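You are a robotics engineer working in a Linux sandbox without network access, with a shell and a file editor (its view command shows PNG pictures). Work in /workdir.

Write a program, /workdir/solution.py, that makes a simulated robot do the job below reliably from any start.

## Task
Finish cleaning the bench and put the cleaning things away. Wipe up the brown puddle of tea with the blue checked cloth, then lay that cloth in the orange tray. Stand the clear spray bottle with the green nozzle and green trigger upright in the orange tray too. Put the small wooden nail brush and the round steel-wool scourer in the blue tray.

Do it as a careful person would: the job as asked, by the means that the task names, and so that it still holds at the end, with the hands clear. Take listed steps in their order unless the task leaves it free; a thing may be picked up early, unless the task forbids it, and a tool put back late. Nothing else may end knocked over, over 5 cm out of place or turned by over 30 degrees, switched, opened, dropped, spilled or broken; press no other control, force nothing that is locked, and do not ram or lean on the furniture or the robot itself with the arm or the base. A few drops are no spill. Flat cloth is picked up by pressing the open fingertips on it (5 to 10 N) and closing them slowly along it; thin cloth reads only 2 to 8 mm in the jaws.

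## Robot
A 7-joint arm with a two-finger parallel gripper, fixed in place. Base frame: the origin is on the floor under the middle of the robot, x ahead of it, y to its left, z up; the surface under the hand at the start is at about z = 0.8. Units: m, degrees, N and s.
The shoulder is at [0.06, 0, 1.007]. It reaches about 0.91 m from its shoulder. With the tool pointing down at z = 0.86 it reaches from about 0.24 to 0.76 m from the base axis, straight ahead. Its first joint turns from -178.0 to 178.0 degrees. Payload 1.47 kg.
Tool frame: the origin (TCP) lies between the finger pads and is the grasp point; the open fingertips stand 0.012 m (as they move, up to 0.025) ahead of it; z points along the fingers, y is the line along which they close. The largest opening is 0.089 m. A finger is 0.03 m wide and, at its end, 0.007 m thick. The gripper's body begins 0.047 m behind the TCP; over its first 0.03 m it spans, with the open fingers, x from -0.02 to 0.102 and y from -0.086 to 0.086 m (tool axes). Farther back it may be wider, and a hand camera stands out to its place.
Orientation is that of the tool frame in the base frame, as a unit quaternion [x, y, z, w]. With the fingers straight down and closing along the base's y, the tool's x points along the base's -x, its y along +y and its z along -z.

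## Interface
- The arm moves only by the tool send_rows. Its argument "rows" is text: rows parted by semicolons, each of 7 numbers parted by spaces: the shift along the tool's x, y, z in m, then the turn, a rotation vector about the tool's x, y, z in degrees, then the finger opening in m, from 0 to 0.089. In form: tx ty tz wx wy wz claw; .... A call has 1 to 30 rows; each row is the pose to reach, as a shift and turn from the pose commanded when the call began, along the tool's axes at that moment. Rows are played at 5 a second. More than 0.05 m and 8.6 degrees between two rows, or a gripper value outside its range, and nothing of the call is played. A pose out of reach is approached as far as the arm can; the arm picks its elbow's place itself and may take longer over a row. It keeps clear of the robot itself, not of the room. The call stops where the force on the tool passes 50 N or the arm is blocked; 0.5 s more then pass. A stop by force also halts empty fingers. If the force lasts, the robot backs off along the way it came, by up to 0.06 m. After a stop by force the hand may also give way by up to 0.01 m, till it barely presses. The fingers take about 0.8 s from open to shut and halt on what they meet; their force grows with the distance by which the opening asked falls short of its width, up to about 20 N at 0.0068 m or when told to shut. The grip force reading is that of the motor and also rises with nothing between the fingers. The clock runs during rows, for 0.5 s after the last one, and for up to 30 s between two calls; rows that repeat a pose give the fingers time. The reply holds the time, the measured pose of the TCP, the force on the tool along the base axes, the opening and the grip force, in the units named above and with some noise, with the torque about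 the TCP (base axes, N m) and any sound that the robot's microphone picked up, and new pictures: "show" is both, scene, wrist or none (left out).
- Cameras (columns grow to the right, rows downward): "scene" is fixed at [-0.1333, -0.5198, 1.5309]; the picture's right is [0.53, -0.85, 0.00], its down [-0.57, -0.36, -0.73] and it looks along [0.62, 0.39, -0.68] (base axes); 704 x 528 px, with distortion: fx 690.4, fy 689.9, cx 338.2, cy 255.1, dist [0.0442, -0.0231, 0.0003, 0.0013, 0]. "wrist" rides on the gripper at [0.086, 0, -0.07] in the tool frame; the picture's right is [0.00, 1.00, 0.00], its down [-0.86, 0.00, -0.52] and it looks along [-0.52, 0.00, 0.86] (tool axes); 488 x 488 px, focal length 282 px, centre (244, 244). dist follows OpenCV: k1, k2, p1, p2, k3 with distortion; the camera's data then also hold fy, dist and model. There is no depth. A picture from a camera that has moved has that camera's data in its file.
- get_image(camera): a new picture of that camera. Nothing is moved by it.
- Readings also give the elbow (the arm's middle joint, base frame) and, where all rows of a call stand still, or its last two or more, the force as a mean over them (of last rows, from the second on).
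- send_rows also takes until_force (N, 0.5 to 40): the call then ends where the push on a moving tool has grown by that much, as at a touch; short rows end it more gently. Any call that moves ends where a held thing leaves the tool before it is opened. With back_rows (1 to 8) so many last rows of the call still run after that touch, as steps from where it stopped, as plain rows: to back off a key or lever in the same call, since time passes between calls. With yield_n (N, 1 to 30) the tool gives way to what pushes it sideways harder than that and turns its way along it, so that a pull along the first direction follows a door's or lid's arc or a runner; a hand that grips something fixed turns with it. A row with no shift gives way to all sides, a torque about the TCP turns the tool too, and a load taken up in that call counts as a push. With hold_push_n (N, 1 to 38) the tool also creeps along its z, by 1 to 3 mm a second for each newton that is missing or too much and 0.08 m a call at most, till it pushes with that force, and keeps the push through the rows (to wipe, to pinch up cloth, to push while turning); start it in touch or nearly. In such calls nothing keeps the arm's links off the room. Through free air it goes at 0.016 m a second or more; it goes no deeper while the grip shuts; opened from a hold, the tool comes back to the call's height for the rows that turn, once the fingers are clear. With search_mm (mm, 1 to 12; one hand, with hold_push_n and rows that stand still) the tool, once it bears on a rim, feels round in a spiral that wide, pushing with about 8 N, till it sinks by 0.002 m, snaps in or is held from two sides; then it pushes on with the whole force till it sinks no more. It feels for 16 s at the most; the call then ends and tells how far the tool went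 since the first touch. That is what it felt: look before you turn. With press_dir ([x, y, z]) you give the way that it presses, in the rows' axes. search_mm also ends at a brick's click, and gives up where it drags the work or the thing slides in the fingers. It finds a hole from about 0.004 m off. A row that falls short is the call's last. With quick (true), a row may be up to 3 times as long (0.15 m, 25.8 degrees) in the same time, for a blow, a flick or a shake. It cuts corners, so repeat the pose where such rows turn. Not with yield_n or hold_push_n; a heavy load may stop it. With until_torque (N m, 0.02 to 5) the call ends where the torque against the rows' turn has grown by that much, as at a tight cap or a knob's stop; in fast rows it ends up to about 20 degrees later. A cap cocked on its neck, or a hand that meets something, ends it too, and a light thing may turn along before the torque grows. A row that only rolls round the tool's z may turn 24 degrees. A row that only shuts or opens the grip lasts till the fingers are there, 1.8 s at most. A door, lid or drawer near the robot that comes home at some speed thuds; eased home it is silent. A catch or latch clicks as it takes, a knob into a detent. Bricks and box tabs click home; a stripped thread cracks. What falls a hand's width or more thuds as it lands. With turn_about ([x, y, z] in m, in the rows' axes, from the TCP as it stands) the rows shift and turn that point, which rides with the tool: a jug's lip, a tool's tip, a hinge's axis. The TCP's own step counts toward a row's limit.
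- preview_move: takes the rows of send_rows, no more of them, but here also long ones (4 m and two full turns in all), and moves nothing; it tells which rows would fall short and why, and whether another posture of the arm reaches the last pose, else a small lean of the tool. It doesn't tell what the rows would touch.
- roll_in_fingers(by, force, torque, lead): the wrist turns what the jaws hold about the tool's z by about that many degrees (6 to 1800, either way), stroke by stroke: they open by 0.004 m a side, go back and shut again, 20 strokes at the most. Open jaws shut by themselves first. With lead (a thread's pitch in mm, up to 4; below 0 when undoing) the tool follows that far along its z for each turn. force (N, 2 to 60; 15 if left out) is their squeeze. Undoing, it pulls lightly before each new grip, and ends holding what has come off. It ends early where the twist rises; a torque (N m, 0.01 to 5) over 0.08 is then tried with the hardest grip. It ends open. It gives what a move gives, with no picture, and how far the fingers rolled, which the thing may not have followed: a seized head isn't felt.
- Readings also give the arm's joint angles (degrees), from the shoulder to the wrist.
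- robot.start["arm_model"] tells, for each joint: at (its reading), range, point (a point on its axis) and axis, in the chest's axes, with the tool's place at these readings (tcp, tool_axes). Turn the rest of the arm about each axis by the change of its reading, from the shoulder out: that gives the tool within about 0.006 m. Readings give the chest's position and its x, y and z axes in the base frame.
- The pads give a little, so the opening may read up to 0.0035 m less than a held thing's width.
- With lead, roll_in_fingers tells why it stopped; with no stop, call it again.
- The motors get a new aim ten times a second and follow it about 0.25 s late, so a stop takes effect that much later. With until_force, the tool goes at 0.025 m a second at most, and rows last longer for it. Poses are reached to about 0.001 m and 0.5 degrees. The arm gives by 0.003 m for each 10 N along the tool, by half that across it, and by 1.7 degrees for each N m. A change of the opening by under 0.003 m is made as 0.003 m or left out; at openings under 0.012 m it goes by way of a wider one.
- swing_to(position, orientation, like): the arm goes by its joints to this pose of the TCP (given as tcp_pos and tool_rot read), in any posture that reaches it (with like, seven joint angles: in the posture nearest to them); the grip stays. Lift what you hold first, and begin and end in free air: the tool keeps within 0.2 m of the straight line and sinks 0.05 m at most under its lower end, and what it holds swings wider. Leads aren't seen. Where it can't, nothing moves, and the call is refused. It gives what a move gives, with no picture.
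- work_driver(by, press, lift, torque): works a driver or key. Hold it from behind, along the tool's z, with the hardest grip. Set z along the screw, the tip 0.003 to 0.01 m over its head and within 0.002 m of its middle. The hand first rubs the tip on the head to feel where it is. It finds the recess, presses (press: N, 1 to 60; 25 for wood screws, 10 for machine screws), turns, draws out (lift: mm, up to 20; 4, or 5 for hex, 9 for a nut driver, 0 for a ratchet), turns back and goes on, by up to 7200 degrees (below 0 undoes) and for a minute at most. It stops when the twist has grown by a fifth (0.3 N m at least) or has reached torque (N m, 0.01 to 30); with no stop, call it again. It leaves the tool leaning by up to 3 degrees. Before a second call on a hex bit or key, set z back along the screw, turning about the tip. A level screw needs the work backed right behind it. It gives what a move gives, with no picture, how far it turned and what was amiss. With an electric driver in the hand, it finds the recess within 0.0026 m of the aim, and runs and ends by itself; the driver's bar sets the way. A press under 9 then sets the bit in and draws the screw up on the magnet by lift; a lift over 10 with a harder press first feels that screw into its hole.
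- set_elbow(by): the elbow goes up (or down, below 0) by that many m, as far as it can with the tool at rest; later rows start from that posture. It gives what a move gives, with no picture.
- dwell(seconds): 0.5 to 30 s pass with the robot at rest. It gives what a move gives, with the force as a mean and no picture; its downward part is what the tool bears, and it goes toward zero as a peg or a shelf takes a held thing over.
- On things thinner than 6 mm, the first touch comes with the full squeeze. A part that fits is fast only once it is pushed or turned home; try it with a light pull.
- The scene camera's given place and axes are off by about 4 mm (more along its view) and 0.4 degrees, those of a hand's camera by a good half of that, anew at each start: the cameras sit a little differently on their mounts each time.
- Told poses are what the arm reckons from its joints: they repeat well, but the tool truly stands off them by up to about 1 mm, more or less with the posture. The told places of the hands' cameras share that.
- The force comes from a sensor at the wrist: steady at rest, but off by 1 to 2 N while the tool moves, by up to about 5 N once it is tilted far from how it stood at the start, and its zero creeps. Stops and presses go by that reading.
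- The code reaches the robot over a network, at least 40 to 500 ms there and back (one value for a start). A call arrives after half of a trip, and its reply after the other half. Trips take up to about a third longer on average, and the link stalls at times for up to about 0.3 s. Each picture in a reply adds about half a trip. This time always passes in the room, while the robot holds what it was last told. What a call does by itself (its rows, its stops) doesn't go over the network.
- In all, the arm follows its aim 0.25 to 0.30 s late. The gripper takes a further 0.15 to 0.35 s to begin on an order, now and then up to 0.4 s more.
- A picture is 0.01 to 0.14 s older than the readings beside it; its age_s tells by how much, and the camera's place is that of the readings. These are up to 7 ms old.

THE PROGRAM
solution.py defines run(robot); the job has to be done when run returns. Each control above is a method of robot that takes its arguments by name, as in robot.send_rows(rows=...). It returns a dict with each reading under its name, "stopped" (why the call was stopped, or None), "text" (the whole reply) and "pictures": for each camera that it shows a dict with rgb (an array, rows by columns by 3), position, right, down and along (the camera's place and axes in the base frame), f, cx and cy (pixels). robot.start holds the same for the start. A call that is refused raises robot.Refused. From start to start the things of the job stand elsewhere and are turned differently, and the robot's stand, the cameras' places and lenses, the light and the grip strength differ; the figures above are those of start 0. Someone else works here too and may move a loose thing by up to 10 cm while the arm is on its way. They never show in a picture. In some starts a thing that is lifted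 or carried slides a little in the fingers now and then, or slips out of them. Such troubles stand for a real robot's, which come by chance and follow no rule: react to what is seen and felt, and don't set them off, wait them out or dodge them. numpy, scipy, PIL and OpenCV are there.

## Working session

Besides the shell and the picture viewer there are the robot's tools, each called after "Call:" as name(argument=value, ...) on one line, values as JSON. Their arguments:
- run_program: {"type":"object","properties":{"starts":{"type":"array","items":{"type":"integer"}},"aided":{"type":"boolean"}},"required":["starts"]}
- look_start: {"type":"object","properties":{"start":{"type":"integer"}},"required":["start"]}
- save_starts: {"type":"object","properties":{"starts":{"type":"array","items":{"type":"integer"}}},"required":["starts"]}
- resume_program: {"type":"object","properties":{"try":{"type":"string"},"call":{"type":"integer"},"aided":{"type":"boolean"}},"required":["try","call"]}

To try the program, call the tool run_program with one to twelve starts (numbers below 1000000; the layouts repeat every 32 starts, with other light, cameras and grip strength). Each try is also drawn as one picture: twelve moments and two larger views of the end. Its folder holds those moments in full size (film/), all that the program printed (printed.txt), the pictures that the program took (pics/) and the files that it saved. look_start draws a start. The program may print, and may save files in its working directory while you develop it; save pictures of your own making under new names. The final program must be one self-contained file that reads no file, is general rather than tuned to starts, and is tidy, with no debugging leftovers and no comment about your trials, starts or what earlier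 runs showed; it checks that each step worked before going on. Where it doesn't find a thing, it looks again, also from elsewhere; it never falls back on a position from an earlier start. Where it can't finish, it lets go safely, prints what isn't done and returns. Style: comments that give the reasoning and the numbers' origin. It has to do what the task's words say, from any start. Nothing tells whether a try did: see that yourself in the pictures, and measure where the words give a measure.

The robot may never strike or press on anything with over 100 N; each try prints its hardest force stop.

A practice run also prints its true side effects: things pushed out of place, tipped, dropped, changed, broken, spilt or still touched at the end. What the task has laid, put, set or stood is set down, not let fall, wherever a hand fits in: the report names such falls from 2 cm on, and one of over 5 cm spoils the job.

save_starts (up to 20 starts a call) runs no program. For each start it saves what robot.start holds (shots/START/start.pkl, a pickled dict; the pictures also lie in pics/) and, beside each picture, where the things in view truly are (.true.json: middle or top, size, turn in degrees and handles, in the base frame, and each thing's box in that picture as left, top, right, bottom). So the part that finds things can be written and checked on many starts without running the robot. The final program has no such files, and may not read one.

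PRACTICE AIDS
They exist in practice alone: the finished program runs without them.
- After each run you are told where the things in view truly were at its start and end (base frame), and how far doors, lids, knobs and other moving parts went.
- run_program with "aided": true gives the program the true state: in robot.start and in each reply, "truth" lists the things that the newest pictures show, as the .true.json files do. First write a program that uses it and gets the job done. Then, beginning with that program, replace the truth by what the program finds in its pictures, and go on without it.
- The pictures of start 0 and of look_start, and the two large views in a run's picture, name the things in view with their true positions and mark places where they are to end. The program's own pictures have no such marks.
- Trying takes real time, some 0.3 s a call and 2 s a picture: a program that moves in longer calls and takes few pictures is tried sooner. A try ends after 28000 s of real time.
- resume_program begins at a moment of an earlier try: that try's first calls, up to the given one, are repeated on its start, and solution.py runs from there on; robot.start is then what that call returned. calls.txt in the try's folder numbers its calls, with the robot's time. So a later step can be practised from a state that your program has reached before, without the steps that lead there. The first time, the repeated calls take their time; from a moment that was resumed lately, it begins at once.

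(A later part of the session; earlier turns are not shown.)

Call:
run_program(starts=[1,3,7,8,21,28], aided=true)

```text
start 1: the program ran to its end; ended at 476 s after 247 calls; force stops 0; side effects: none; picture: runs/010_start1/film.png
truly, at the start (base frame, m): checked cloth middle [0.367, -0.229, 0.803], its own corners [[0.434, -0.291, 0.805], [0.437, -0.287, 0.806], [0.419, -0.289, 0.809], [0.418, -0.284, 0.808]], 26% lying open; tray top [0.408, 0.213, 0.804], turned 106.0 degrees; green-topped spray bottle middle [0.35, -0.41, 0.907], turned -90.0 degrees; nail brush middle [0.552, -0.447, 0.817], turned -177.0 degrees; tray top [0.76, 0.01, 0.804], turned -90.0 degrees; steel scourer middle [0.526, -0.184, 0.817], turned 95.0 degrees; plastic tray middle [0.408, 0.213, 0.826], turned 106.0 degrees; checked cloth middle [0.383, 0.262, 0.807], its own corners [[0.302, 0.303, 0.81], [0.3, 0.298, 0.81], [0.317, 0.305, 0.813], [0.319, 0.301, 0.813]], 27% lying open; spray head middle [0.771, 0.072, 0.945], turned -97.0 degrees; measuring jug middle [0.725, 0.25, 0.872], turned 110.0 degrees; funnel middle [0.35, 0.52, 0.862], turned -90.0 degrees; blue-topped spray bottle middle [0.771, 0.069, 0.911], turned -97.0 degrees
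truly, at the end (base frame, m): checked cloth middle [0.474, 0.177, 0.821], its own corners [[0.476, 0.115, 0.806], [0.478, 0.117, 0.807], [0.479, 0.117, 0.805], [0.512, 0.125, 0.807]], 13% lying open; green-topped spray bottle middle [0.389, 0.143, 0.911], turned -8.0 degrees; nail brush middle [0.795, -0.046, 0.821], turned 54.0 degrees; tray top [0.76, 0.01, 0.804], turned -90.0 degrees; steel scourer middle [0.719, -0.027, 0.821], turned 160.0 degrees; spray head middle [0.771, 0.072, 0.945], turned -97.0 degrees; blue nozzle middle [0.778, 0.123, 1.068], turned to 0.0 degrees (shut 0.0, open 90.0); blue trigger middle [0.778, 0.124, 1.032], turned to -0.0 degrees (shut 0.0, open 30.0); spray head middle [0.387, 0.143, 0.945], turned -8.0 degrees; green nozzle middle [0.336, 0.151, 1.068], turned to 0.0 degrees (shut 0.0, open 90.0); blue-topped spray bottle middle [0.771, 0.069, 0.911], turned -97.0 degrees; kitchen cleaner trigger middle [0.817, -0.286, 1.025], turned to -0.0 degrees (shut 0.0, open 20.0); green trigger middle [0.335, 0.151, 1.032], turned to -0.0 degrees (shut 0.0, open 30.0); soap dispenser pump middle [0.91, -0.2, 0.958], slid to -0.0 (shut 0.0, open 0.013); plastic tray middle [0.76, 0.01, 0.826], turned -90.0 degrees; sponge middle [0.69, -0.21, 0.816]
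truly, parts that move: green nozzle turns from 0 (shut) to 90 (open) degrees: 0 at the start, 0 to 0 on the way, 0 at the end; green trigger turns from 0 (shut) to 30 (open) degrees: -0 at the start, -0 to -0 on the way, -0 at the end; blue nozzle turns from 0 (shut) to 90 (open) degrees: 0 at the start, 0 to 0 on the way, 0 at the end; blue trigger turns from 0 (shut) to 30 (open) degrees: -0 at the start, -0 to -0 on the way, -0 at the end; kitchen cleaner trigger turns from 0 (shut) to 20 (open) degrees: -0 at the start, -0 to -0 on the way, -0 at the end; soap dispenser pump slides from 0 (shut) to 13 (open) mm: -0 at the start, -0 to -0 on the way, -0 at the end
While putting the nail brush in the blue tray: stopped in row 6: the held thing left the tool; the commanded pose is now the measured one
While putting the nail brush in the blue tray: stopped in row 6: the held thing left the tool; the commanded pose is now the measured one
While putting the nail brush in the blue tray: stopped in row 8: the held thing left the tool; the commanded pose is now the measured one
All done.

start 3: the program ran to its end; ended at 354 s after 183 calls; force stops 0; side effects: none; picture: runs/010_start3/film.png
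truly, at the start (base frame, m): checked cloth middle [0.417, -0.279, 0.803], its own corners [[0.484, -0.341, 0.805], [0.487, -0.337, 0.806], [0.469, -0.339, 0.809], [0.468, -0.334, 0.808]], 26% lying open; tray top [0.442, 0.214, 0.804], turned -94.0 degrees; green-topped spray bottle middle [0.4, -0.46, 0.907], turned -90.0 degrees; nail brush middle [0.616, -0.468, 0.817], turned 75.0 degrees; tray top [0.802, -0.054, 0.804], turned 178.0 degrees; steel scourer middle [0.762, -0.373, 0.817], turned -86.0 degrees; green nozzle middle [0.4, -0.406, 1.064], turned to 0.0 degrees (shut 0.0, open 90.0); checked cloth middle [0.449, 0.16, 0.807], its own corners [[0.511, 0.094, 0.81], [0.514, 0.097, 0.81], [0.497, 0.096, 0.813], [0.496, 0.101, 0.813]], 27% lying open; green trigger middle [0.4, -0.406, 1.028], turned to -0.0 degrees (shut 0.0, open 30.0); plastic tray middle [0.442, 0.214, 0.826], turned -94.0 degrees; spray head middle [0.4, -0.458, 0.941], turned -90.0 degrees
truly, at the end (base frame, m): checked cloth middle [0.39, 0.264, 0.82], its own corners [[0.392, 0.326, 0.807], [0.393, 0.326, 0.805], [0.371, 0.33, 0.816], [0.375, 0.326, 0.819]], 13% lying open; tray top [0.442, 0.214, 0.804], turned -94.0 degrees; green-topped spray bottle middle [0.487, 0.265, 0.911], turned 18.0 degrees; nail brush middle [0.761, -0.012, 0.821], turned -164.0 degrees; tray top [0.802, -0.054, 0.804], turned 178.0 degrees; steel scourer middle [0.793, -0.096, 0.821], turned -76.0 degrees; spray head middle [0.863, -0.068, 0.945], turned 171.0 degrees; blue nozzle middle [0.914, -0.075, 1.068], turned to 0.0 degrees (shut 0.0, open 90.0); blue trigger middle [0.915, -0.076, 1.032], turned to -0.0 degrees (shut 0.0, open 30.0); kitchen cleaner trigger middle [0.867, -0.336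, 1.025], turned to -0.0 degrees (shut 0.0, open 20.0); blue-topped spray bottle middle [0.861, -0.067, 0.911], turned 171.0 degrees; spray head middle [0.484, 0.264, 0.945], turned 18.0 degrees; green nozzle middle [0.436, 0.248, 1.068], turned to 0.0 degrees (shut 0.0, open 90.0); plastic tray middle [0.802, -0.054, 0.826], turned 178.0 degrees; green trigger middle [0.435, 0.248, 1.032], turned to -0.0 degrees (shut 0.0, open 30.0); soap dispenser pump middle [0.96, -0.25, 0.958], slid to -0.0 (shut 0.0, open 0.013)
truly, parts that move: green nozzle turns from 0 (shut) to 90 (open) degrees: 0 at the start, 0 to 0 on the way, 0 at the end; green trigger turns from 0 (shut) to 30 (open) degrees: -0 at the start, -0 to -0 on the way, -0 at the end; right double base unit door turns from 0 (shut) to 108 (open) degrees: 0 at the start, 0 to 0 on the way, 0 at the end; left double base unit door turns from 0 (shut) to 108 (open) degrees: 0 at the start, 0 to 0 on the way, 0 at the end; kitchen cleaner trigger turns from 0 (shut) to 20 (open) degrees: -0 at the start, -0 to -0 on the way, -0 at the end; top drawer slides from 0 (shut) to 475 (open) mm: 0 at the start, 0 to 0 on the way, 0 at the end; second drawer slides from 0 (shut) to 475 (open) mm: 0 at the start, 0 to 0 on the way, 0 at the end; blue nozzle turns from 0 (shut) to 90 (open) degrees: 0 at the start, 0 to 0 on the way, 0 at the end
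All done.

start 7: the program ran to its end; ended at 329 s after 174 calls; force stops 0; side effects: none; picture: runs/010_start7/film.png
truly, at the start (base frame, m): checked cloth middle [0.367, -0.229, 0.803], its own corners [[0.434, -0.291, 0.805], [0.437, -0.287, 0.806], [0.419, -0.289, 0.809], [0.418, -0.284, 0.808]], 26% lying open; tray top [0.47, 0.212, 0.804], turned -169.0 degrees; green-topped spray bottle middle [0.35, -0.41, 0.907], turned -90.0 degrees; nail brush middle [0.57, -0.329, 0.817], turned -50.0 degrees; tray top [0.76, 0.01, 0.804], turned -90.0 degrees; steel scourer middle [0.724, -0.344, 0.817], turned -177.0 degrees; green nozzle middle [0.35, -0.356, 1.064], turned to 0.0 degrees (shut 0.0, open 90.0); green trigger middle [0.35, -0.355, 1.028], turned to -0.0 degrees (shut 0.0, open 30.0); spray head middle [0.35, -0.408, 0.941], turned -90.0 degrees
truly, at the end (base frame, m): checked cloth middle [0.509, 0.274, 0.817], its own corners [[0.445, 0.275, 0.805], [0.448, 0.271, 0.805], [0.445, 0.256, 0.828], [0.449, 0.254, 0.828]], 11% lying open; tray top [0.47, 0.212, 0.804], turned -169.0 degrees; green-topped spray bottle middle [0.534, 0.185, 0.911], turned -12.0 degrees; nail brush middle [0.797, -0.047, 0.821], turned 44.0 degrees; tray top [0.76, 0.01, 0.804], turned -90.0 degrees; steel scourer middle [0.727, -0.008, 0.821], turned -81.0 degrees; spray head middle [0.771, 0.072, 0.945], turned -97.0 degrees; blue nozzle middle [0.778, 0.123, 1.068], turned to 0.0 degrees (shut 0.0, open 90.0); blue trigger middle [0.778, 0.124, 1.032], turned to -0.0 degrees (shut 0.0, open 30.0); spray head middle [0.531, 0.185, 0.945], turned -12.0 degrees; green nozzle middle [0.481, 0.195, 1.068], turned to 0.0 degrees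 (shut 0.0, open 90.0); green trigger middle [0.48, 0.196, 1.032], turned to -0.0 degrees (shut 0.0, open 30.0); blue-topped spray bottle middle [0.771, 0.069, 0.911], turned -97.0 degrees; kitchen cleaner trigger middle [0.817, -0.286, 1.025], turned to -0.0 degrees (shut 0.0, open 20.0); soap dispenser pump middle [0.91, -0.2, 0.958], slid to -0.0 (shut 0.0, open 0.013); plastic tray middle [0.76, 0.01, 0.826], turned -90.0 degrees
truly, parts that move: green nozzle turns from 0 (shut) to 90 (open) degrees: 0 at the start, 0 to 0 on the way, 0 at the end; green trigger turns from 0 (shut) to 30 (open) degrees: -0 at the start, -0 to -0 on the way, -0 at the end; blue nozzle turns from 0 (shut) to 90 (open) degrees: 0 at the start, 0 to 0 on the way, 0 at the end; blue trigger turns from 0 (shut) to 30 (open) degrees: -0 at the start, -0 to -0 on the way, -0 at the end; kitchen cleaner trigger turns from 0 (shut) to 20 (open) degrees: -0 at the start, -0 to -0 on the way, -0 at the end; soap dispenser pump slides from 0 (shut) to 13 (open) mm: -0 at the start, -0 to -0 on the way, -0 at the end
All done.

start 8: the program ran to its end; ended at 345 s after 175 calls; force stops 0; side effects: none; picture: runs/010_start8/film.png
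truly, at the start (base frame, m): checked cloth middle [0.367, -0.229, 0.803], its own corners [[0.434, -0.291, 0.805], [0.437, -0.287, 0.806], [0.419, -0.289, 0.809], [0.418, -0.284, 0.808]], 26% lying open; tray top [0.355, 0.214, 0.804], turned -88.0 degrees; green-topped spray bottle middle [0.35, -0.41, 0.907], turned -90.0 degrees; nail brush middle [0.602, -0.155, 0.817], turned -74.0 degrees; tray top [0.76, 0.01, 0.804], turned -90.0 degrees; steel scourer middle [0.653, -0.388, 0.817], turned 13.0 degrees; checked cloth middle [0.367, 0.16, 0.807], its own corners [[0.435, 0.101, 0.809], [0.438, 0.104, 0.81], [0.42, 0.101, 0.813], [0.419, 0.106, 0.813]], 27% lying open; plastic tray middle [0.355, 0.214, 0.826], turned -88.0 degrees; spray head middle [0.771, 0.072, 0.945], turned -97.0 degrees; blue trigger middle [0.778, 0.124, 1.032], turned to -0.0 degrees (shut 0.0, open 30.0); measuring jug middle [0.725, 0.25, 0.872], turned 110.0 degrees; blue-topped spray bottle middle [0.771, 0.069, 0.911], turned -97.0 degrees
truly, at the end (base frame, m): checked cloth middle [0.402, 0.267, 0.818], its own corners [[0.385, 0.212, 0.814], [0.392, 0.207, 0.812], [0.403, 0.2, 0.827], [0.406, 0.203, 0.828]], 12% lying open; tray top [0.355, 0.214, 0.804], turned -88.0 degrees; green-topped spray bottle middle [0.314, 0.279, 0.911], turned 22.0 degrees; nail brush middle [0.799, -0.046, 0.821], turned 47.0 degrees; tray top [0.76, 0.01, 0.804], turned -90.0 degrees; steel scourer middle [0.723, -0.015, 0.821], turned 59.0 degrees; spray head middle [0.771, 0.072, 0.945], turned -97.0 degrees; blue nozzle middle [0.778, 0.123, 1.068], turned to 0.0 degrees (shut 0.0, open 90.0); blue trigger middle [0.778, 0.124, 1.032], turned to -0.0 degrees (shut 0.0, open 30.0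); blue-topped spray bottle middle [0.771, 0.069, 0.911], turned -97.0 degrees; kitchen cleaner trigger middle [0.817, -0.286, 1.025], turned to -0.0 degrees (shut 0.0, open 20.0); plastic tray middle [0.76, 0.01, 0.826], turned -90.0 degrees; soap dispenser pump middle [0.91, -0.2, 0.958], slid to -0.0 (shut 0.0, open 0.013); measuring jug middle [0.725, 0.25, 0.872], turned 110.0 degrees
truly, parts that move: blue trigger turns from 0 (shut) to 30 (open) degrees: -0 at the start, -0 to -0 on the way, -0 at the end; green nozzle turns from 0 (shut) to 90 (open) degrees: 0 at the start, 0 to 0 on the way, 0 at the end; green trigger turns from 0 (shut) to 30 (open) degrees: -0 at the start, -0 to -0 on the way, -0 at the end; blue nozzle turns from 0 (shut) to 90 (open) degrees: 0 at the start, 0 to 0 on the way, 0 at the end; right double base unit door turns from 0 (shut) to 108 (open) degrees: 0 at the start, 0 to 0 on the way, 0 at the end; left double base unit door turns from 0 (shut) to 108 (open) degrees: 0 at the start, 0 to 0 on the way, 0 at the end; second drawer slides from 0 (shut) to 475 (open) mm: 0 at the start, 0 to 0 on the way, 0 at the end; kitchen cleaner trigger turns from 0 (shut) to 20 (open) degrees: -0 at the start, -0 to -0 on the way, -0 at the end
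All done.

start 21: the program ran to its end; ended at 27 s after 18 calls; force stops 0; side effects: none; picture: runs/010_start21/film.png
truly, at the start (base frame, m): checked cloth middle [0.421, 0.169, 0.803], its own corners [[0.512, 0.172, 0.805], [0.512, 0.177, 0.806], [0.501, 0.163, 0.809], [0.496, 0.166, 0.808]], 26% lying open; tray top [0.172, 0.503, 0.804], turned -138.0 degrees; green-topped spray bottle middle [0.537, 0.029, 0.907], turned -45.0 degrees; nail brush middle [0.433, 0.364, 0.817], turned -164.0 degrees; tray top [0.534, 0.594, 0.804], turned 34.0 degrees; steel scourer middle [0.665, 0.075, 0.817], turned -45.0 degrees; green nozzle middle [0.499, 0.066, 1.064], turned to 0.0 degrees (shut 0.0, open 90.0); green trigger middle [0.499, 0.067, 1.028], turned to -0.0 degrees (shut 0.0, open 30.0); spray head middle [0.536, 0.03, 0.941], turned -45.0 degrees; blue nozzle middle [0.431, 0.545, 1.068], turned to 0.0 degrees (shut 0.0, open 90.0); blue trigger middle [0.431, 0.544, 1.032], turned to -0.0 degrees (shut 0.0, open 30.0); spray head middle [0.477, 0.569, 0.945], turned 27.0 degrees
truly, at the end (base frame, m): checked cloth middle [0.421, 0.169, 0.803], its own corners [[0.512, 0.172, 0.805], [0.512, 0.177, 0.806], [0.501, 0.163, 0.809], [0.496, 0.166, 0.808]], 26% lying open; tray top [0.172, 0.503, 0.804], turned -138.0 degrees; green-topped spray bottle middle [0.537, 0.029, 0.907], turned -45.0 degrees; nail brush middle [0.433, 0.364, 0.817], turned -164.0 degrees; tray top [0.534, 0.594, 0.804], turned 34.0 degrees; steel scourer middle [0.665, 0.075, 0.817], turned -45.0 degrees
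truly, parts that move: green nozzle turns from 0 (shut) to 90 (open) degrees: 0 at the start, 0 to 0 on the way, 0 at the end; green trigger turns from 0 (shut) to 30 (open) degrees: -0 at the start, -0 to -0 on the way, -0 at the end; blue nozzle turns from 0 (shut) to 90 (open) degrees: 0 at the start, 0 to 0 on the way, 0 at the end; blue trigger turns from 0 (shut) to 30 (open) degrees: -0 at the start, -0 to -0 on the way, -0 at the end
             ~~~~~~~~~^^^^^^^^^^^^^^^^^^^^^^^^^^^^^^^^^^^^^^^^^^^
  File "solution.py", line 845, in ring
    return [self.look_from(np.array([*polar(a, distance, z), a, lean, 0.0])) for a in directions]
            ~~~~~~~~~~~~~~^^^^^^^^^^^^^^^^^^^^^^^^^^^^^^^^^^^^^^^^^^^^^^^^^^
  File "solution.py", line 841, in look_from
    self.hand.swing(pose)
    ~~~~~~~~~~~~~~~^^^^^^
  File "solution.py", line 657, in swing
    self.move(pose)
    ~~~~~~~~~^^^^^^
  File "solution.py", line 631, in move
    raise Mishap("the arm fell short of its pose")
<run_path>.Mishap: the arm fell short of its pose

start 28: the program ran to its end; ended at 328 s after 175 calls; force stops 0; side effects: none; picture: runs/010_start28/film.png
truly, at the start (base frame, m): checked cloth middle [0.317, -0.229, 0.803], its own corners [[0.384, -0.291, 0.805], [0.387, -0.287, 0.806], [0.369, -0.289, 0.809], [0.368, -0.284, 0.808]], 26% lying open; tray top [0.28, 0.255, 0.804], turned 74.0 degrees; green-topped spray bottle middle [0.3, -0.41, 0.907], turned -90.0 degrees; nail brush middle [0.454, -0.201, 0.817], turned -86.0 degrees; tray top [0.735, -0.006, 0.804], turned -4.0 degrees; steel scourer middle [0.418, -0.416, 0.817], turned 40.0 degrees; blue trigger middle [0.623, 0.018, 1.032], turned to -0.0 degrees (shut 0.0, open 30.0);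 blue nozzle middle [0.623, 0.018, 1.068], turned to 0.0 degrees (shut 0.0, open 90.0); spray head middle [0.674, 0.009, 0.945], turned -11.0 degrees; blue-topped spray bottle middle [0.676, 0.008, 0.911], turned -11.0 degrees; plastic tray middle [0.28, 0.255, 0.826], turned 74.0 degrees; green trigger middle [0.3, -0.355, 1.028], turned to -0.0 degrees (shut 0.0, open 30.0); green nozzle middle [0.3, -0.356, 1.064], turned to 0.0 degrees (shut 0.0, open 90.0); checked cloth middle [0.285, 0.31, 0.807], its own corners [[0.238, 0.387, 0.809], [0.235, 0.385, 0.81], [0.252, 0.382, 0.813], [0.252, 0.377, 0.813]], 27% lying open; measuring jug middle [0.675, 0.25, 0.872], turned 110.0 degrees; sponge middle [0.64, -0.21, 0.816]
truly, at the end (base frame, m): checked cloth middle [0.319, 0.188, 0.817], its own corners [[0.29, 0.135, 0.806], [0.293, 0.135, 0.805], [0.323, 0.12, 0.82], [0.319, 0.125, 0.821]], 11% lying open; tray top [0.28, 0.255, 0.804], turned 74.0 degrees; green-topped spray bottle middle [0.228, 0.21, 0.911], turned 8.0 degrees; nail brush middle [0.795, -0.06, 0.821], turned 13.0 degrees; tray top [0.735, -0.006, 0.804], turned -4.0 degrees; steel scourer middle [0.797, 0.009, 0.821], turned 167.0 degrees; blue nozzle middle [0.623, 0.018, 1.068], turned to 0.0 degrees (shut 0.0, open 90.0); spray head middle [0.674, 0.009, 0.945], turned -11.0 degrees; blue trigger middle [0.623, 0.018, 1.032], turned to -0.0 degrees (shut 0.0, open 30.0); blue-topped spray bottle middle [0.676, 0.008, 0.911], turned -11.0 degrees; soap dispenser pump middle [0.86, -0.2, 0.958], slid to -0.0 (shut 0.0, open 0.013); plastic tray middle [0.735, -0.006, 0.826], turned -4.0 degrees; measuring jug middle [0.675, 0.25, 0.872], turned 110.0 degrees
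truly, parts that move: blue trigger turns from 0 (shut) to 30 (open) degrees: -0 at the start, -0 to -0 on the way, -0 at the end; blue nozzle turns from 0 (shut) to 90 (open) degrees: 0 at the start, 0 to 0 on the way, 0 at the end; green trigger turns from 0 (shut) to 30 (open) degrees: -0 at the start, -0 to -0 on the way, -0 at the end; green nozzle turns from 0 (shut) to 90 (open) degrees: 0 at the start, 0 to 0 on the way, 0 at the end; kitchen cleaner trigger turns from 0 (shut) to 20 (open) degrees: -0 at the start, -0 to -0 on the way, -0 at the end; soap dispenser pump slides from 0 (shut) to 13 (open) mm: -0 at the start, -0 to -0 on the way, -0 at the end
All done.
```

```bash
cd /workdir; cat dev/build.sh; wc -l src/*; cat src/a_head.py src/b_see.py
```

```text
#!/bin/bash
cd /workdir
cat src/a_head.py src/b_see.py src/c_room.py src/d_move.py src/e_plan.py src/f_job.py > dev/see.py
if [ "$1" = final ]; then cp dev/see.py solution.py; else cat dev/see.py dev/hook.py $1 dev/wrap.py > solution.py; fi
python -c "import solution"
  110 src/a_head.py
  223 src/b_see.py
   91 src/c_room.py
  237 src/d_move.py
   87 src/e_plan.py
  498 src/f_job.py
 1246 total
"""Wipe up the tea, then put the cloth, the spray bottle, the nail brush and the scourer in their trays.

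Everything is found with the wrist camera, which is the better calibrated of the two and can be
taken to wherever it sees well.  The file has four parts: seeing (colour maps, and outlines of known
size fitted to them), the room (what the arm must keep clear of), moving (a model of the arm that
tries out poses and paths before they are sent) and the job itself.
Lengths are in m, forces in N and angles in degrees, all in the base frame unless said otherwise.
"""
import math
from dataclasses import dataclass

import cv2
import numpy as np
from scipy import ndimage, spatial
from scipy.spatial.transform import Rotation

UP = np.array([0.0, 0.0, 1.0])
SHOULDER = np.array([0.06, 0.0])     # from the robot's data
BENCH = 0.8                          # from the robot's data; every set-down is ended by touch
OPEN = 0.089                         # largest opening of the jaws

# The things' measured sizes.
TRAY_OUTER = np.array([0.135, 0.113])      # half length and half width, at the rim
TRAY_INNER = np.array([0.115, 0.093])      # the same at the floor
TRAY_FLOOR = BENCH + 0.004
TRAY_RIM = BENCH + 0.053
BRUSH_SIZE = np.array([0.095, 0.036, 0.034])
SCOURER_RADIUS, SCOURER_HEIGHT = 0.037, 0.035
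BOTTLE_RADIUS = 0.04


class Mishap(Exception):
    """Something did not go as planned; the step is begun again from a fresh look."""


@dataclass
class Thing:
    """Where something stands: its middle, its turn, and how well the pictures bear that out."""
    xy: np.ndarray
    yaw: float = 0.0
    score: float = 1.0

    def place(self, local, z=0.0):
        """Points given in the thing's own axes, in the base frame."""
        return np.asarray(local) @ spin(self.yaw).T + [*self.xy, z]

    def local(self, points):
        """The x and y of base-frame points in the thing's own axes."""
        return (np.asarray(points)[..., :2] - self.xy) @ spin(self.yaw)[:2, :2]


def spin(yaw):
    """Rotation matrices about the vertical."""
    return Rotation.from_rotvec(np.multiply.outer(yaw, UP), degrees=True).as_matrix()


def ramp(x, low, high):
    """A soft threshold: 0 below low, 1 above high."""
    return np.clip((x - low) / (high - low), 0.0, 1.0)


def norm(v):
    return np.linalg.norm(v, axis=-1)


def wrap(angle, period=360.0):
    return (angle + period / 2) % period - period / 2


def azimuth(xy):
    """The direction of a place as seen from the shoulder."""
    offset = np.asarray(xy)[..., :2] - SHOULDER
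    return np.degrees(np.arctan2(offset[..., 1], offset[..., 0]))


def radius(xy):
    return norm(np.asarray(xy)[..., :2] - SHOULDER)


def polar(direction, distance, z):
    return np.array([*SHOULDER, z]) + distance * spin(direction)[:, 0]


def box_distance(xy, half):
    """Signed distance from a rectangle round the origin: below zero inside."""
    beyond = np.abs(xy) - half
    return norm(np.maximum(beyond, 0.0)) + np.minimum(beyond.max(-1), 0.0)


def grid(centre, half, step, z=0.0):
    """A level square of points, indexed [x, y]."""
    ticks = np.arange(-round(half / step), round(half / step) + 1) * step
    x, y = np.meshgrid(centre[0] + ticks, centre[1] + ticks, indexing="ij")
    return np.stack([x, y, np.full_like(x, z)], -1).astype(np.float32)


def circle(size, z, count):
    return [(size * math.cos(a), size * math.sin(a), z) for a in np.arange(count) * 2 * math.pi / count]


def ball_points(balls, margin):
    """Points on the surface of balls (x, y, z, radius), grown by a margin."""
    ways = circle(1.0, 0.0, 8) + circle(0.7, 0.7, 4) + circle(0.7, -0.7, 4)
    return np.concatenate([balls[:, :3] + (balls[:, 3:] + margin) * way for way in ways])


def fingertip(gap):
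    """How far the fingertips stand ahead of the TCP: the fingers swing forward as they close."""
    return float(np.interp(gap, [0.0, 0.03, 0.055, 0.075, OPEN], [0.025, 0.025, 0.022, 0.017, 0.012]))


# ---------------------------------------------------------------------------------------- seeing

class View:
    """One wrist picture, as maps (0 to 1) of how much each pixel looks like each material."""

    def __init__(self, picture, tcp, tool, gap, load=None):
        self.eye = np.array(picture["position"], np.float32)
        self.axes = np.array([picture["right"], picture["down"], picture["along"]], np.float32)
        self.focal = np.array([picture["f"], picture.get("fy", picture["f"])], np.float32)
        self.centre = np.array([picture["cx"], picture["cy"]], np.float32)
        self.radial = picture.get("dist", (0.0, 0.0))[:2]
        rgb = np.asarray(picture["rgb"], np.float32)
        self.hidden = self._hand_mask(rgb.shape[:2], tcp, tool, gap, load)
        self.maps = self._materials(rgb)
        for image in self.maps.values():
            image[self.hidden] = np.nan

    def project(self, points):
        """Pixel places of points; those behind the camera come out far off the picture."""
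        seen = (np.asarray(points, np.float32) - self.eye) @ self.axes.T
        flat = np.clip(seen[..., :2] / np.maximum(seen[..., 2:], 1e-3), -2.0, 2.0)
        flat[seen[..., 2] < 1e-3] = 2.0
        square = (flat ** 2).sum(-1, keepdims=True)
        flat *= 1 + self.radial[0] * square + self.radial[1] * square ** 2
        return flat * self.focal + self.centre

    def sample(self, image, points):
        """A map's values at points (a 2-D array of them); NaN where the picture does not show them."""
        return cv2.remap(image, self.project(points), None, cv2.INTER_LINEAR,
                         borderMode=cv2.BORDER_CONSTANT, borderValue=math.nan)

    def cover(self, mask, points):
        """Fill the outline of some points in a mask."""
        cv2.fillConvexPoly(mask, cv2.convexHull(self.project(points).astype(np.int32)), 1)

    def _hand_mask(self, shape, tcp, tool, gap, load):
        """The pixels that the hand and its load cover, with room for the mount's error."""
        mask = np.zeros(shape, np.uint8)
        parts = [] if load is None else [ball_points(load.balls, 0.01)]
        tip = fingertip(gap)
        for side in (-1, 1):
            inner = gap / 2 - 0.003
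            finger = [(x, side * (inner + y), tip + z) for x in (-0.018, 0.018)
                      for y, z in ((0, 0.003), (0.012, 0.003), (0.021, -0.01), (0.023, -0.056), (0, -0.056))]
            link = [(x, side * y, z) for x in (-0.013, 0.013)
                    for y, z in ((inner, tip - 0.036), (inner + 0.024, tip - 0.036),
                                 (0.053 + 0.4 * gap, -0.037 - 0.2 * gap), (0.03, -0.065))]
            parts += [finger, link]
        for part in parts:
            self.cover(mask, np.array(part) @ tool.T + tcp)
        mask[round(0.905 * shape[0]):] = 1        # the gripper's body fills the lowest rows
        return mask > 0

    def _materials(self, rgb):
        """Colours are taken as log ratios to the grey bench in the same picture.

        That cancels exposure and colour cast.  Each threshold lies between the values measured on
        the material (red, blue, light; given beside it) and those of its nearest look-alike.
        """
        log = np.log(cv2.GaussianBlur(rgb, (0, 0), 0.8) + 8)
        red, blue, light = log[..., 0] - log[..., 1], log[..., 2] - log[..., 1], log[..., 1]
        grey = (np.hypot(red, blue) < 0.25) & (light > math.log(60)) & ~self.hidden
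        if grey.sum() < 2000:
            grey = ~self.hidden
        red, blue, light = (channel - np.median(channel[grey]) for channel in (red, blue, light))
        chroma = np.hypot(red, blue)
        neutral = 1 - ramp(chroma, 0.12, 0.22)
        speckle = cv2.GaussianBlur(np.abs(light - cv2.GaussianBlur(light, (0, 0), 2.5)), (0, 0), 3)
        maps = {
            # orange tray: 0.6 to 0.8, -0.2 to -0.4, any; red cloth: 0.45, -0.03, -0.5
            "orange": ramp(red, 0.28, 0.45) * ramp(-blue, 0.06, 0.14) * (1 - ramp(-blue, 0.6, 0.8)),
            # blue plastic: -0.5, 0.6 to 0.8, -0.5
            "blue": ramp(blue, 0.25, 0.5),
            # blue checks: -0.06, 0.15 to 0.45, -0.4
            "checks": ramp(blue, 0.07, 0.15) * (1 - ramp(blue, 0.48, 0.58)) * (1 - ramp(-red, 0.3, 0.42)),
            # tea: 0.07, -0.19, -0.26
            "tea": (ramp(-blue, 0.07, 0.12) * (1 - ramp(-blue, 0.33, 0.42)) * ramp(red, -0.05, 0.0)
                    * (1 - ramp(red, 0.13, 0.18)) * ramp(-light, 0.0, 0.1)),
            # wood: 0.22, -0.28, 0; the big yellow brush: 0.15, -0.65
            "wood": (ramp(red, 0.1, 0.16) * (1 - ramp(red, 0.33, 0.42))
                     * ramp(-blue, 0.12, 0.19) * (1 - ramp(-blue, 0.42, 0.52))),
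            # steel wool: 0, 0, -0.6, and speckled, which shadows are not
            "steel": (cv2.GaussianBlur(neutral, (0, 0), 1.5) * ramp(speckle, 0.03, 0.06)
                      * ramp(-cv2.GaussianBlur(light, (0, 0), 2), 0.15, 0.35)),
            # trigger and nozzle: -0.85 to -1.2 in both; the sponge's top: -0.5, -0.3
            "green": ramp(-red, 0.3, 0.65) * ramp(-blue, 0.3, 0.65),
            # spray heads: 0, 0.05, 0.35 to 0.5
            "white": neutral * ramp(light, 0.15, 0.3),
            # anything that is neither bench nor a shadow on it
            "other": np.maximum(ramp(chroma, 0.12, 0.2), ramp(light, 0.16, 0.26)),
        }
        # in the orange tray, whatever is neither orange nor glare is cloth
        maps["fabric"] = (1 - maps["orange"]) * (1 - ramp(cv2.GaussianBlur(light, (0, 0), 2), -0.22, -0.02))
        maps["tea"][light > 0.25] = np.nan       # a lamp's glare hides what is under it
        return {name: image.astype(np.float32) for name, image in maps.items()}


def fuse(views, material, points, unseen=0.0):
    """The mean of a material's map over all views that show each point."""
    samples = np.array([view.sample(view.maps[material], points) for view in views])
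    count = np.isfinite(samples).sum(0)
    return np.where(count > 0, np.nansum(samples, 0) / np.maximum(count, 1), unseen).astype(np.float32)


class Outline:
    """A thing's known shape: points that should show a material, and points beside them that should not.

    Each part is (material, weight, points on, points off), in the thing's own axes with z in the base
    frame.  The score is the weighted mean on less the mean off: 1 for a perfect fit, 0 for none.
    """

    def __init__(self, parts, period, least):
        self.period, self.least = period, least     # the turn that repeats the shape; the score to pass
        self.parts = [(material, np.array([*on, *off], float),
                       weight * np.array([1 / len(on)] * len(on) + [-1 / len(off)] * len(off)))
                      for material, weight, on, off in parts]
        self.extent = max(norm(points[:, :2]).max() for _, points, _ in self.parts)

    def find(self, views, centre=SHOULDER, half=1.0, allowed=None):
        """The best fit within a square, or None where nothing fits well enough."""
        return self.confirm(views, self._search(views, centre, half, allowed))

    def _search(self, views, centre, half, allowed):
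        """Try every place, 5 mm apart, and turns that move the farthest point by 12 mm."""
        step = 0.005
        border = math.ceil(self.extent / step) + 1
        places = grid(centre, half, step)
        wide = grid(centre, (len(places) // 2 + border) * step, step)
        layers = {}
        for material, points, _ in self.parts:
            for z in set(points[:, 2]):
                layers[material, z] = fuse(views, material, wide + np.float32(z) * UP.astype(np.float32))
        barred = np.zeros(places.shape[:2], np.float32) if allowed is None else -9.0 * ~allowed(places)
        best = Thing(np.array(centre), 0.0, -math.inf)
        for yaw in np.arange(0.0, self.period, math.degrees(0.012 / self.extent)):
            score = barred.astype(np.float32)
            for material, points, weights in self.parts:
                shifts = np.round((points @ spin(yaw).T)[:, :2] / step).astype(int) + border
                for (i, j), z, weight in zip(shifts, points[:, 2], weights):
                    score += np.float32(weight) * layers[material, z][i:i + len(score), j:j + len(score)]
            peak = np.unravel_index(score.argmax(), score.shape)
            if score[peak] > best.score:
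                best = Thing(places[peak][:2].astype(float), yaw, score[peak])
        return best

    def confirm(self, views, thing):
        """The best fit within about 0.015 m of an expected one, or None where nothing fits there.

        It goes to the weighted middle of the score's peak, which is flat where the points have slack.
        """
        pose = np.array([*thing.xy, thing.yaw])
        ticks = np.linspace(-1, 1, 9)
        offsets = np.stack(np.meshgrid(ticks, ticks, ticks), -1).reshape(-1, 3)
        for span in (0.008, 0.006, 0.005):
            poses = pose + offsets * [span, span, math.degrees(span / self.extent)]
            score = 0.0
            for material, points, weights in self.parts:
                placed = points @ spin(poses[:, 2]).transpose(0, 2, 1) + poses[:, None] * [1, 1, 0]
                score = score + fuse(views, material, placed) @ weights
            pose = np.average(poses, 0, np.exp((score - score.max()) / 0.02))
        return Thing(pose[:2], wrap(pose[2], self.period), float(score.max())) if score.max() >= self.least else None


def rectangle(half, z, count, short=0.0):
    """Points along the four sides of a rectangle, ending short of its corners."""
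    along = np.linspace(-1, 1, count)
    return ([(t * (half[0] - short), side * half[1], z) for t in along for side in (-1, 1)]
            + [(side * half[0], t * (half[1] - short), z) for t in along for side in (-1, 1)])


def tray_outline(material):
    """The rim's outer edge, which is the tray's outline from above because its walls slope in."""
    on = rectangle(TRAY_OUTER - 0.005, TRAY_RIM, 9, 0.02) + rectangle(TRAY_OUTER - 0.014, TRAY_RIM, 4, 0.02)
    return Outline([(material, 1.0, on, rectangle(TRAY_OUTER + 0.005, TRAY_RIM, 9, 0.03))], 180.0, 0.45)


def bottle_outline(material, foot, least):
    """A clear spray bottle is known by its top alone.  Its x runs from its axis toward the nozzle."""
    def beside(points, y):
        return [(x, side * y, z) for x, _, z in points for side in (-1, 1)]

    nozzle, head = foot + 0.264, foot + 0.262
    coloured = [(0.051, 0, nozzle), (0.059, 0, nozzle), (0.062, 0, foot + 0.222),
                (0.072, 0, foot + 0.215), (0.084, 0, foot + 0.207)]
    collar = [(0, side * 0.015, foot + 0.207) for side in (-1, 1)]
    white = [(x, y, head) for x in (-0.025, -0.01, 0.01, 0.025, 0.038) for y in (-0.004, 0.004)]
    not_coloured = beside(coloured[2:], 0.014) + beside(collar, 0.027) + [(0.104, 0, foot + 0.207), (0.03, 0, head)]
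    not_white = beside(white[::2], 0.019) + [(0.055, 0, nozzle), (-0.052, 0, head)]
    return Outline([(material, 0.6, coloured + collar, not_coloured), ("white", 0.4, white, not_white)],
                   360.0, least)


ORANGE_TRAY = tray_outline("orange")
BLUE_TRAY = tray_outline("blue")
GREEN_BOTTLE = bottle_outline("green", BENCH, 0.35)
# From right above, the head hides the trigger and lies grey in the hand's shadow: nozzle and collar remain.
GREEN_TOP = Outline([("green", 0.6, [(x, y, BENCH + 0.268) for x in (0.05, 0.056) for y in (-0.004, 0.004)],
                      [(0.054, y, BENCH + 0.266) for y in (-0.012, 0.012)] + [(0.04, y, BENCH + 0.27) for y in (-0.003, 0.003)]),
                     ("green", 0.4, [(x, y, BENCH + 0.212) for x in (-0.004, 0.004) for y in (-0.017, 0.017)],
                      [(0, y, BENCH + 0.212) for y in (-0.024, 0.024)])], 360.0, 0.45)
BLUE_BOTTLE = bottle_outline("blue", TRAY_FLOOR, 0.2)      # blue before blue: a weaker contrast
# The brush's wooden back is its upper 0.02 m; the scourer is widest half way up.
BRUSH = Outline([("wood", 1.0, rectangle((0.041, 0.012), BENCH + 0.026, 5, 0.004) + [(0, 0, BENCH + 0.026)],
                  rectangle((0.055, 0.026), BENCH + 0.026, 5, 0.012))], 180.0, 0.4)
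SCOURER = Outline([("steel", 1.0, circle(0.03, BENCH + 0.02, 16) + circle(0.016, BENCH + 0.02, 8),
                    circle(0.047, BENCH + 0.02, 16))], 1.0, 0.35)


def disc(width):
    return cv2.getStructuringElement(cv2.MORPH_ELLIPSE, (width, width))


def patches(views, material, z, centre, half, step, level, smallest):
    """The connected patches of a material on a level, as arrays of points, the largest first.

    Anything narrower than `smallest` is dropped: the edges of other colours blend into thin false lines.
    """
    points = grid(centre, half, step, z)
    found = cv2.GaussianBlur(fuse(views, material, points), (0, 0), smallest / step / 4) > level
    found = ndimage.binary_opening(found, disc(round(smallest / step) | 1))
    labels, count = ndimage.label(ndimage.binary_fill_holes(found))
    return sorted((points[labels == k + 1][:, :2].astype(float) for k in range(count)), key=len, reverse=True)
```

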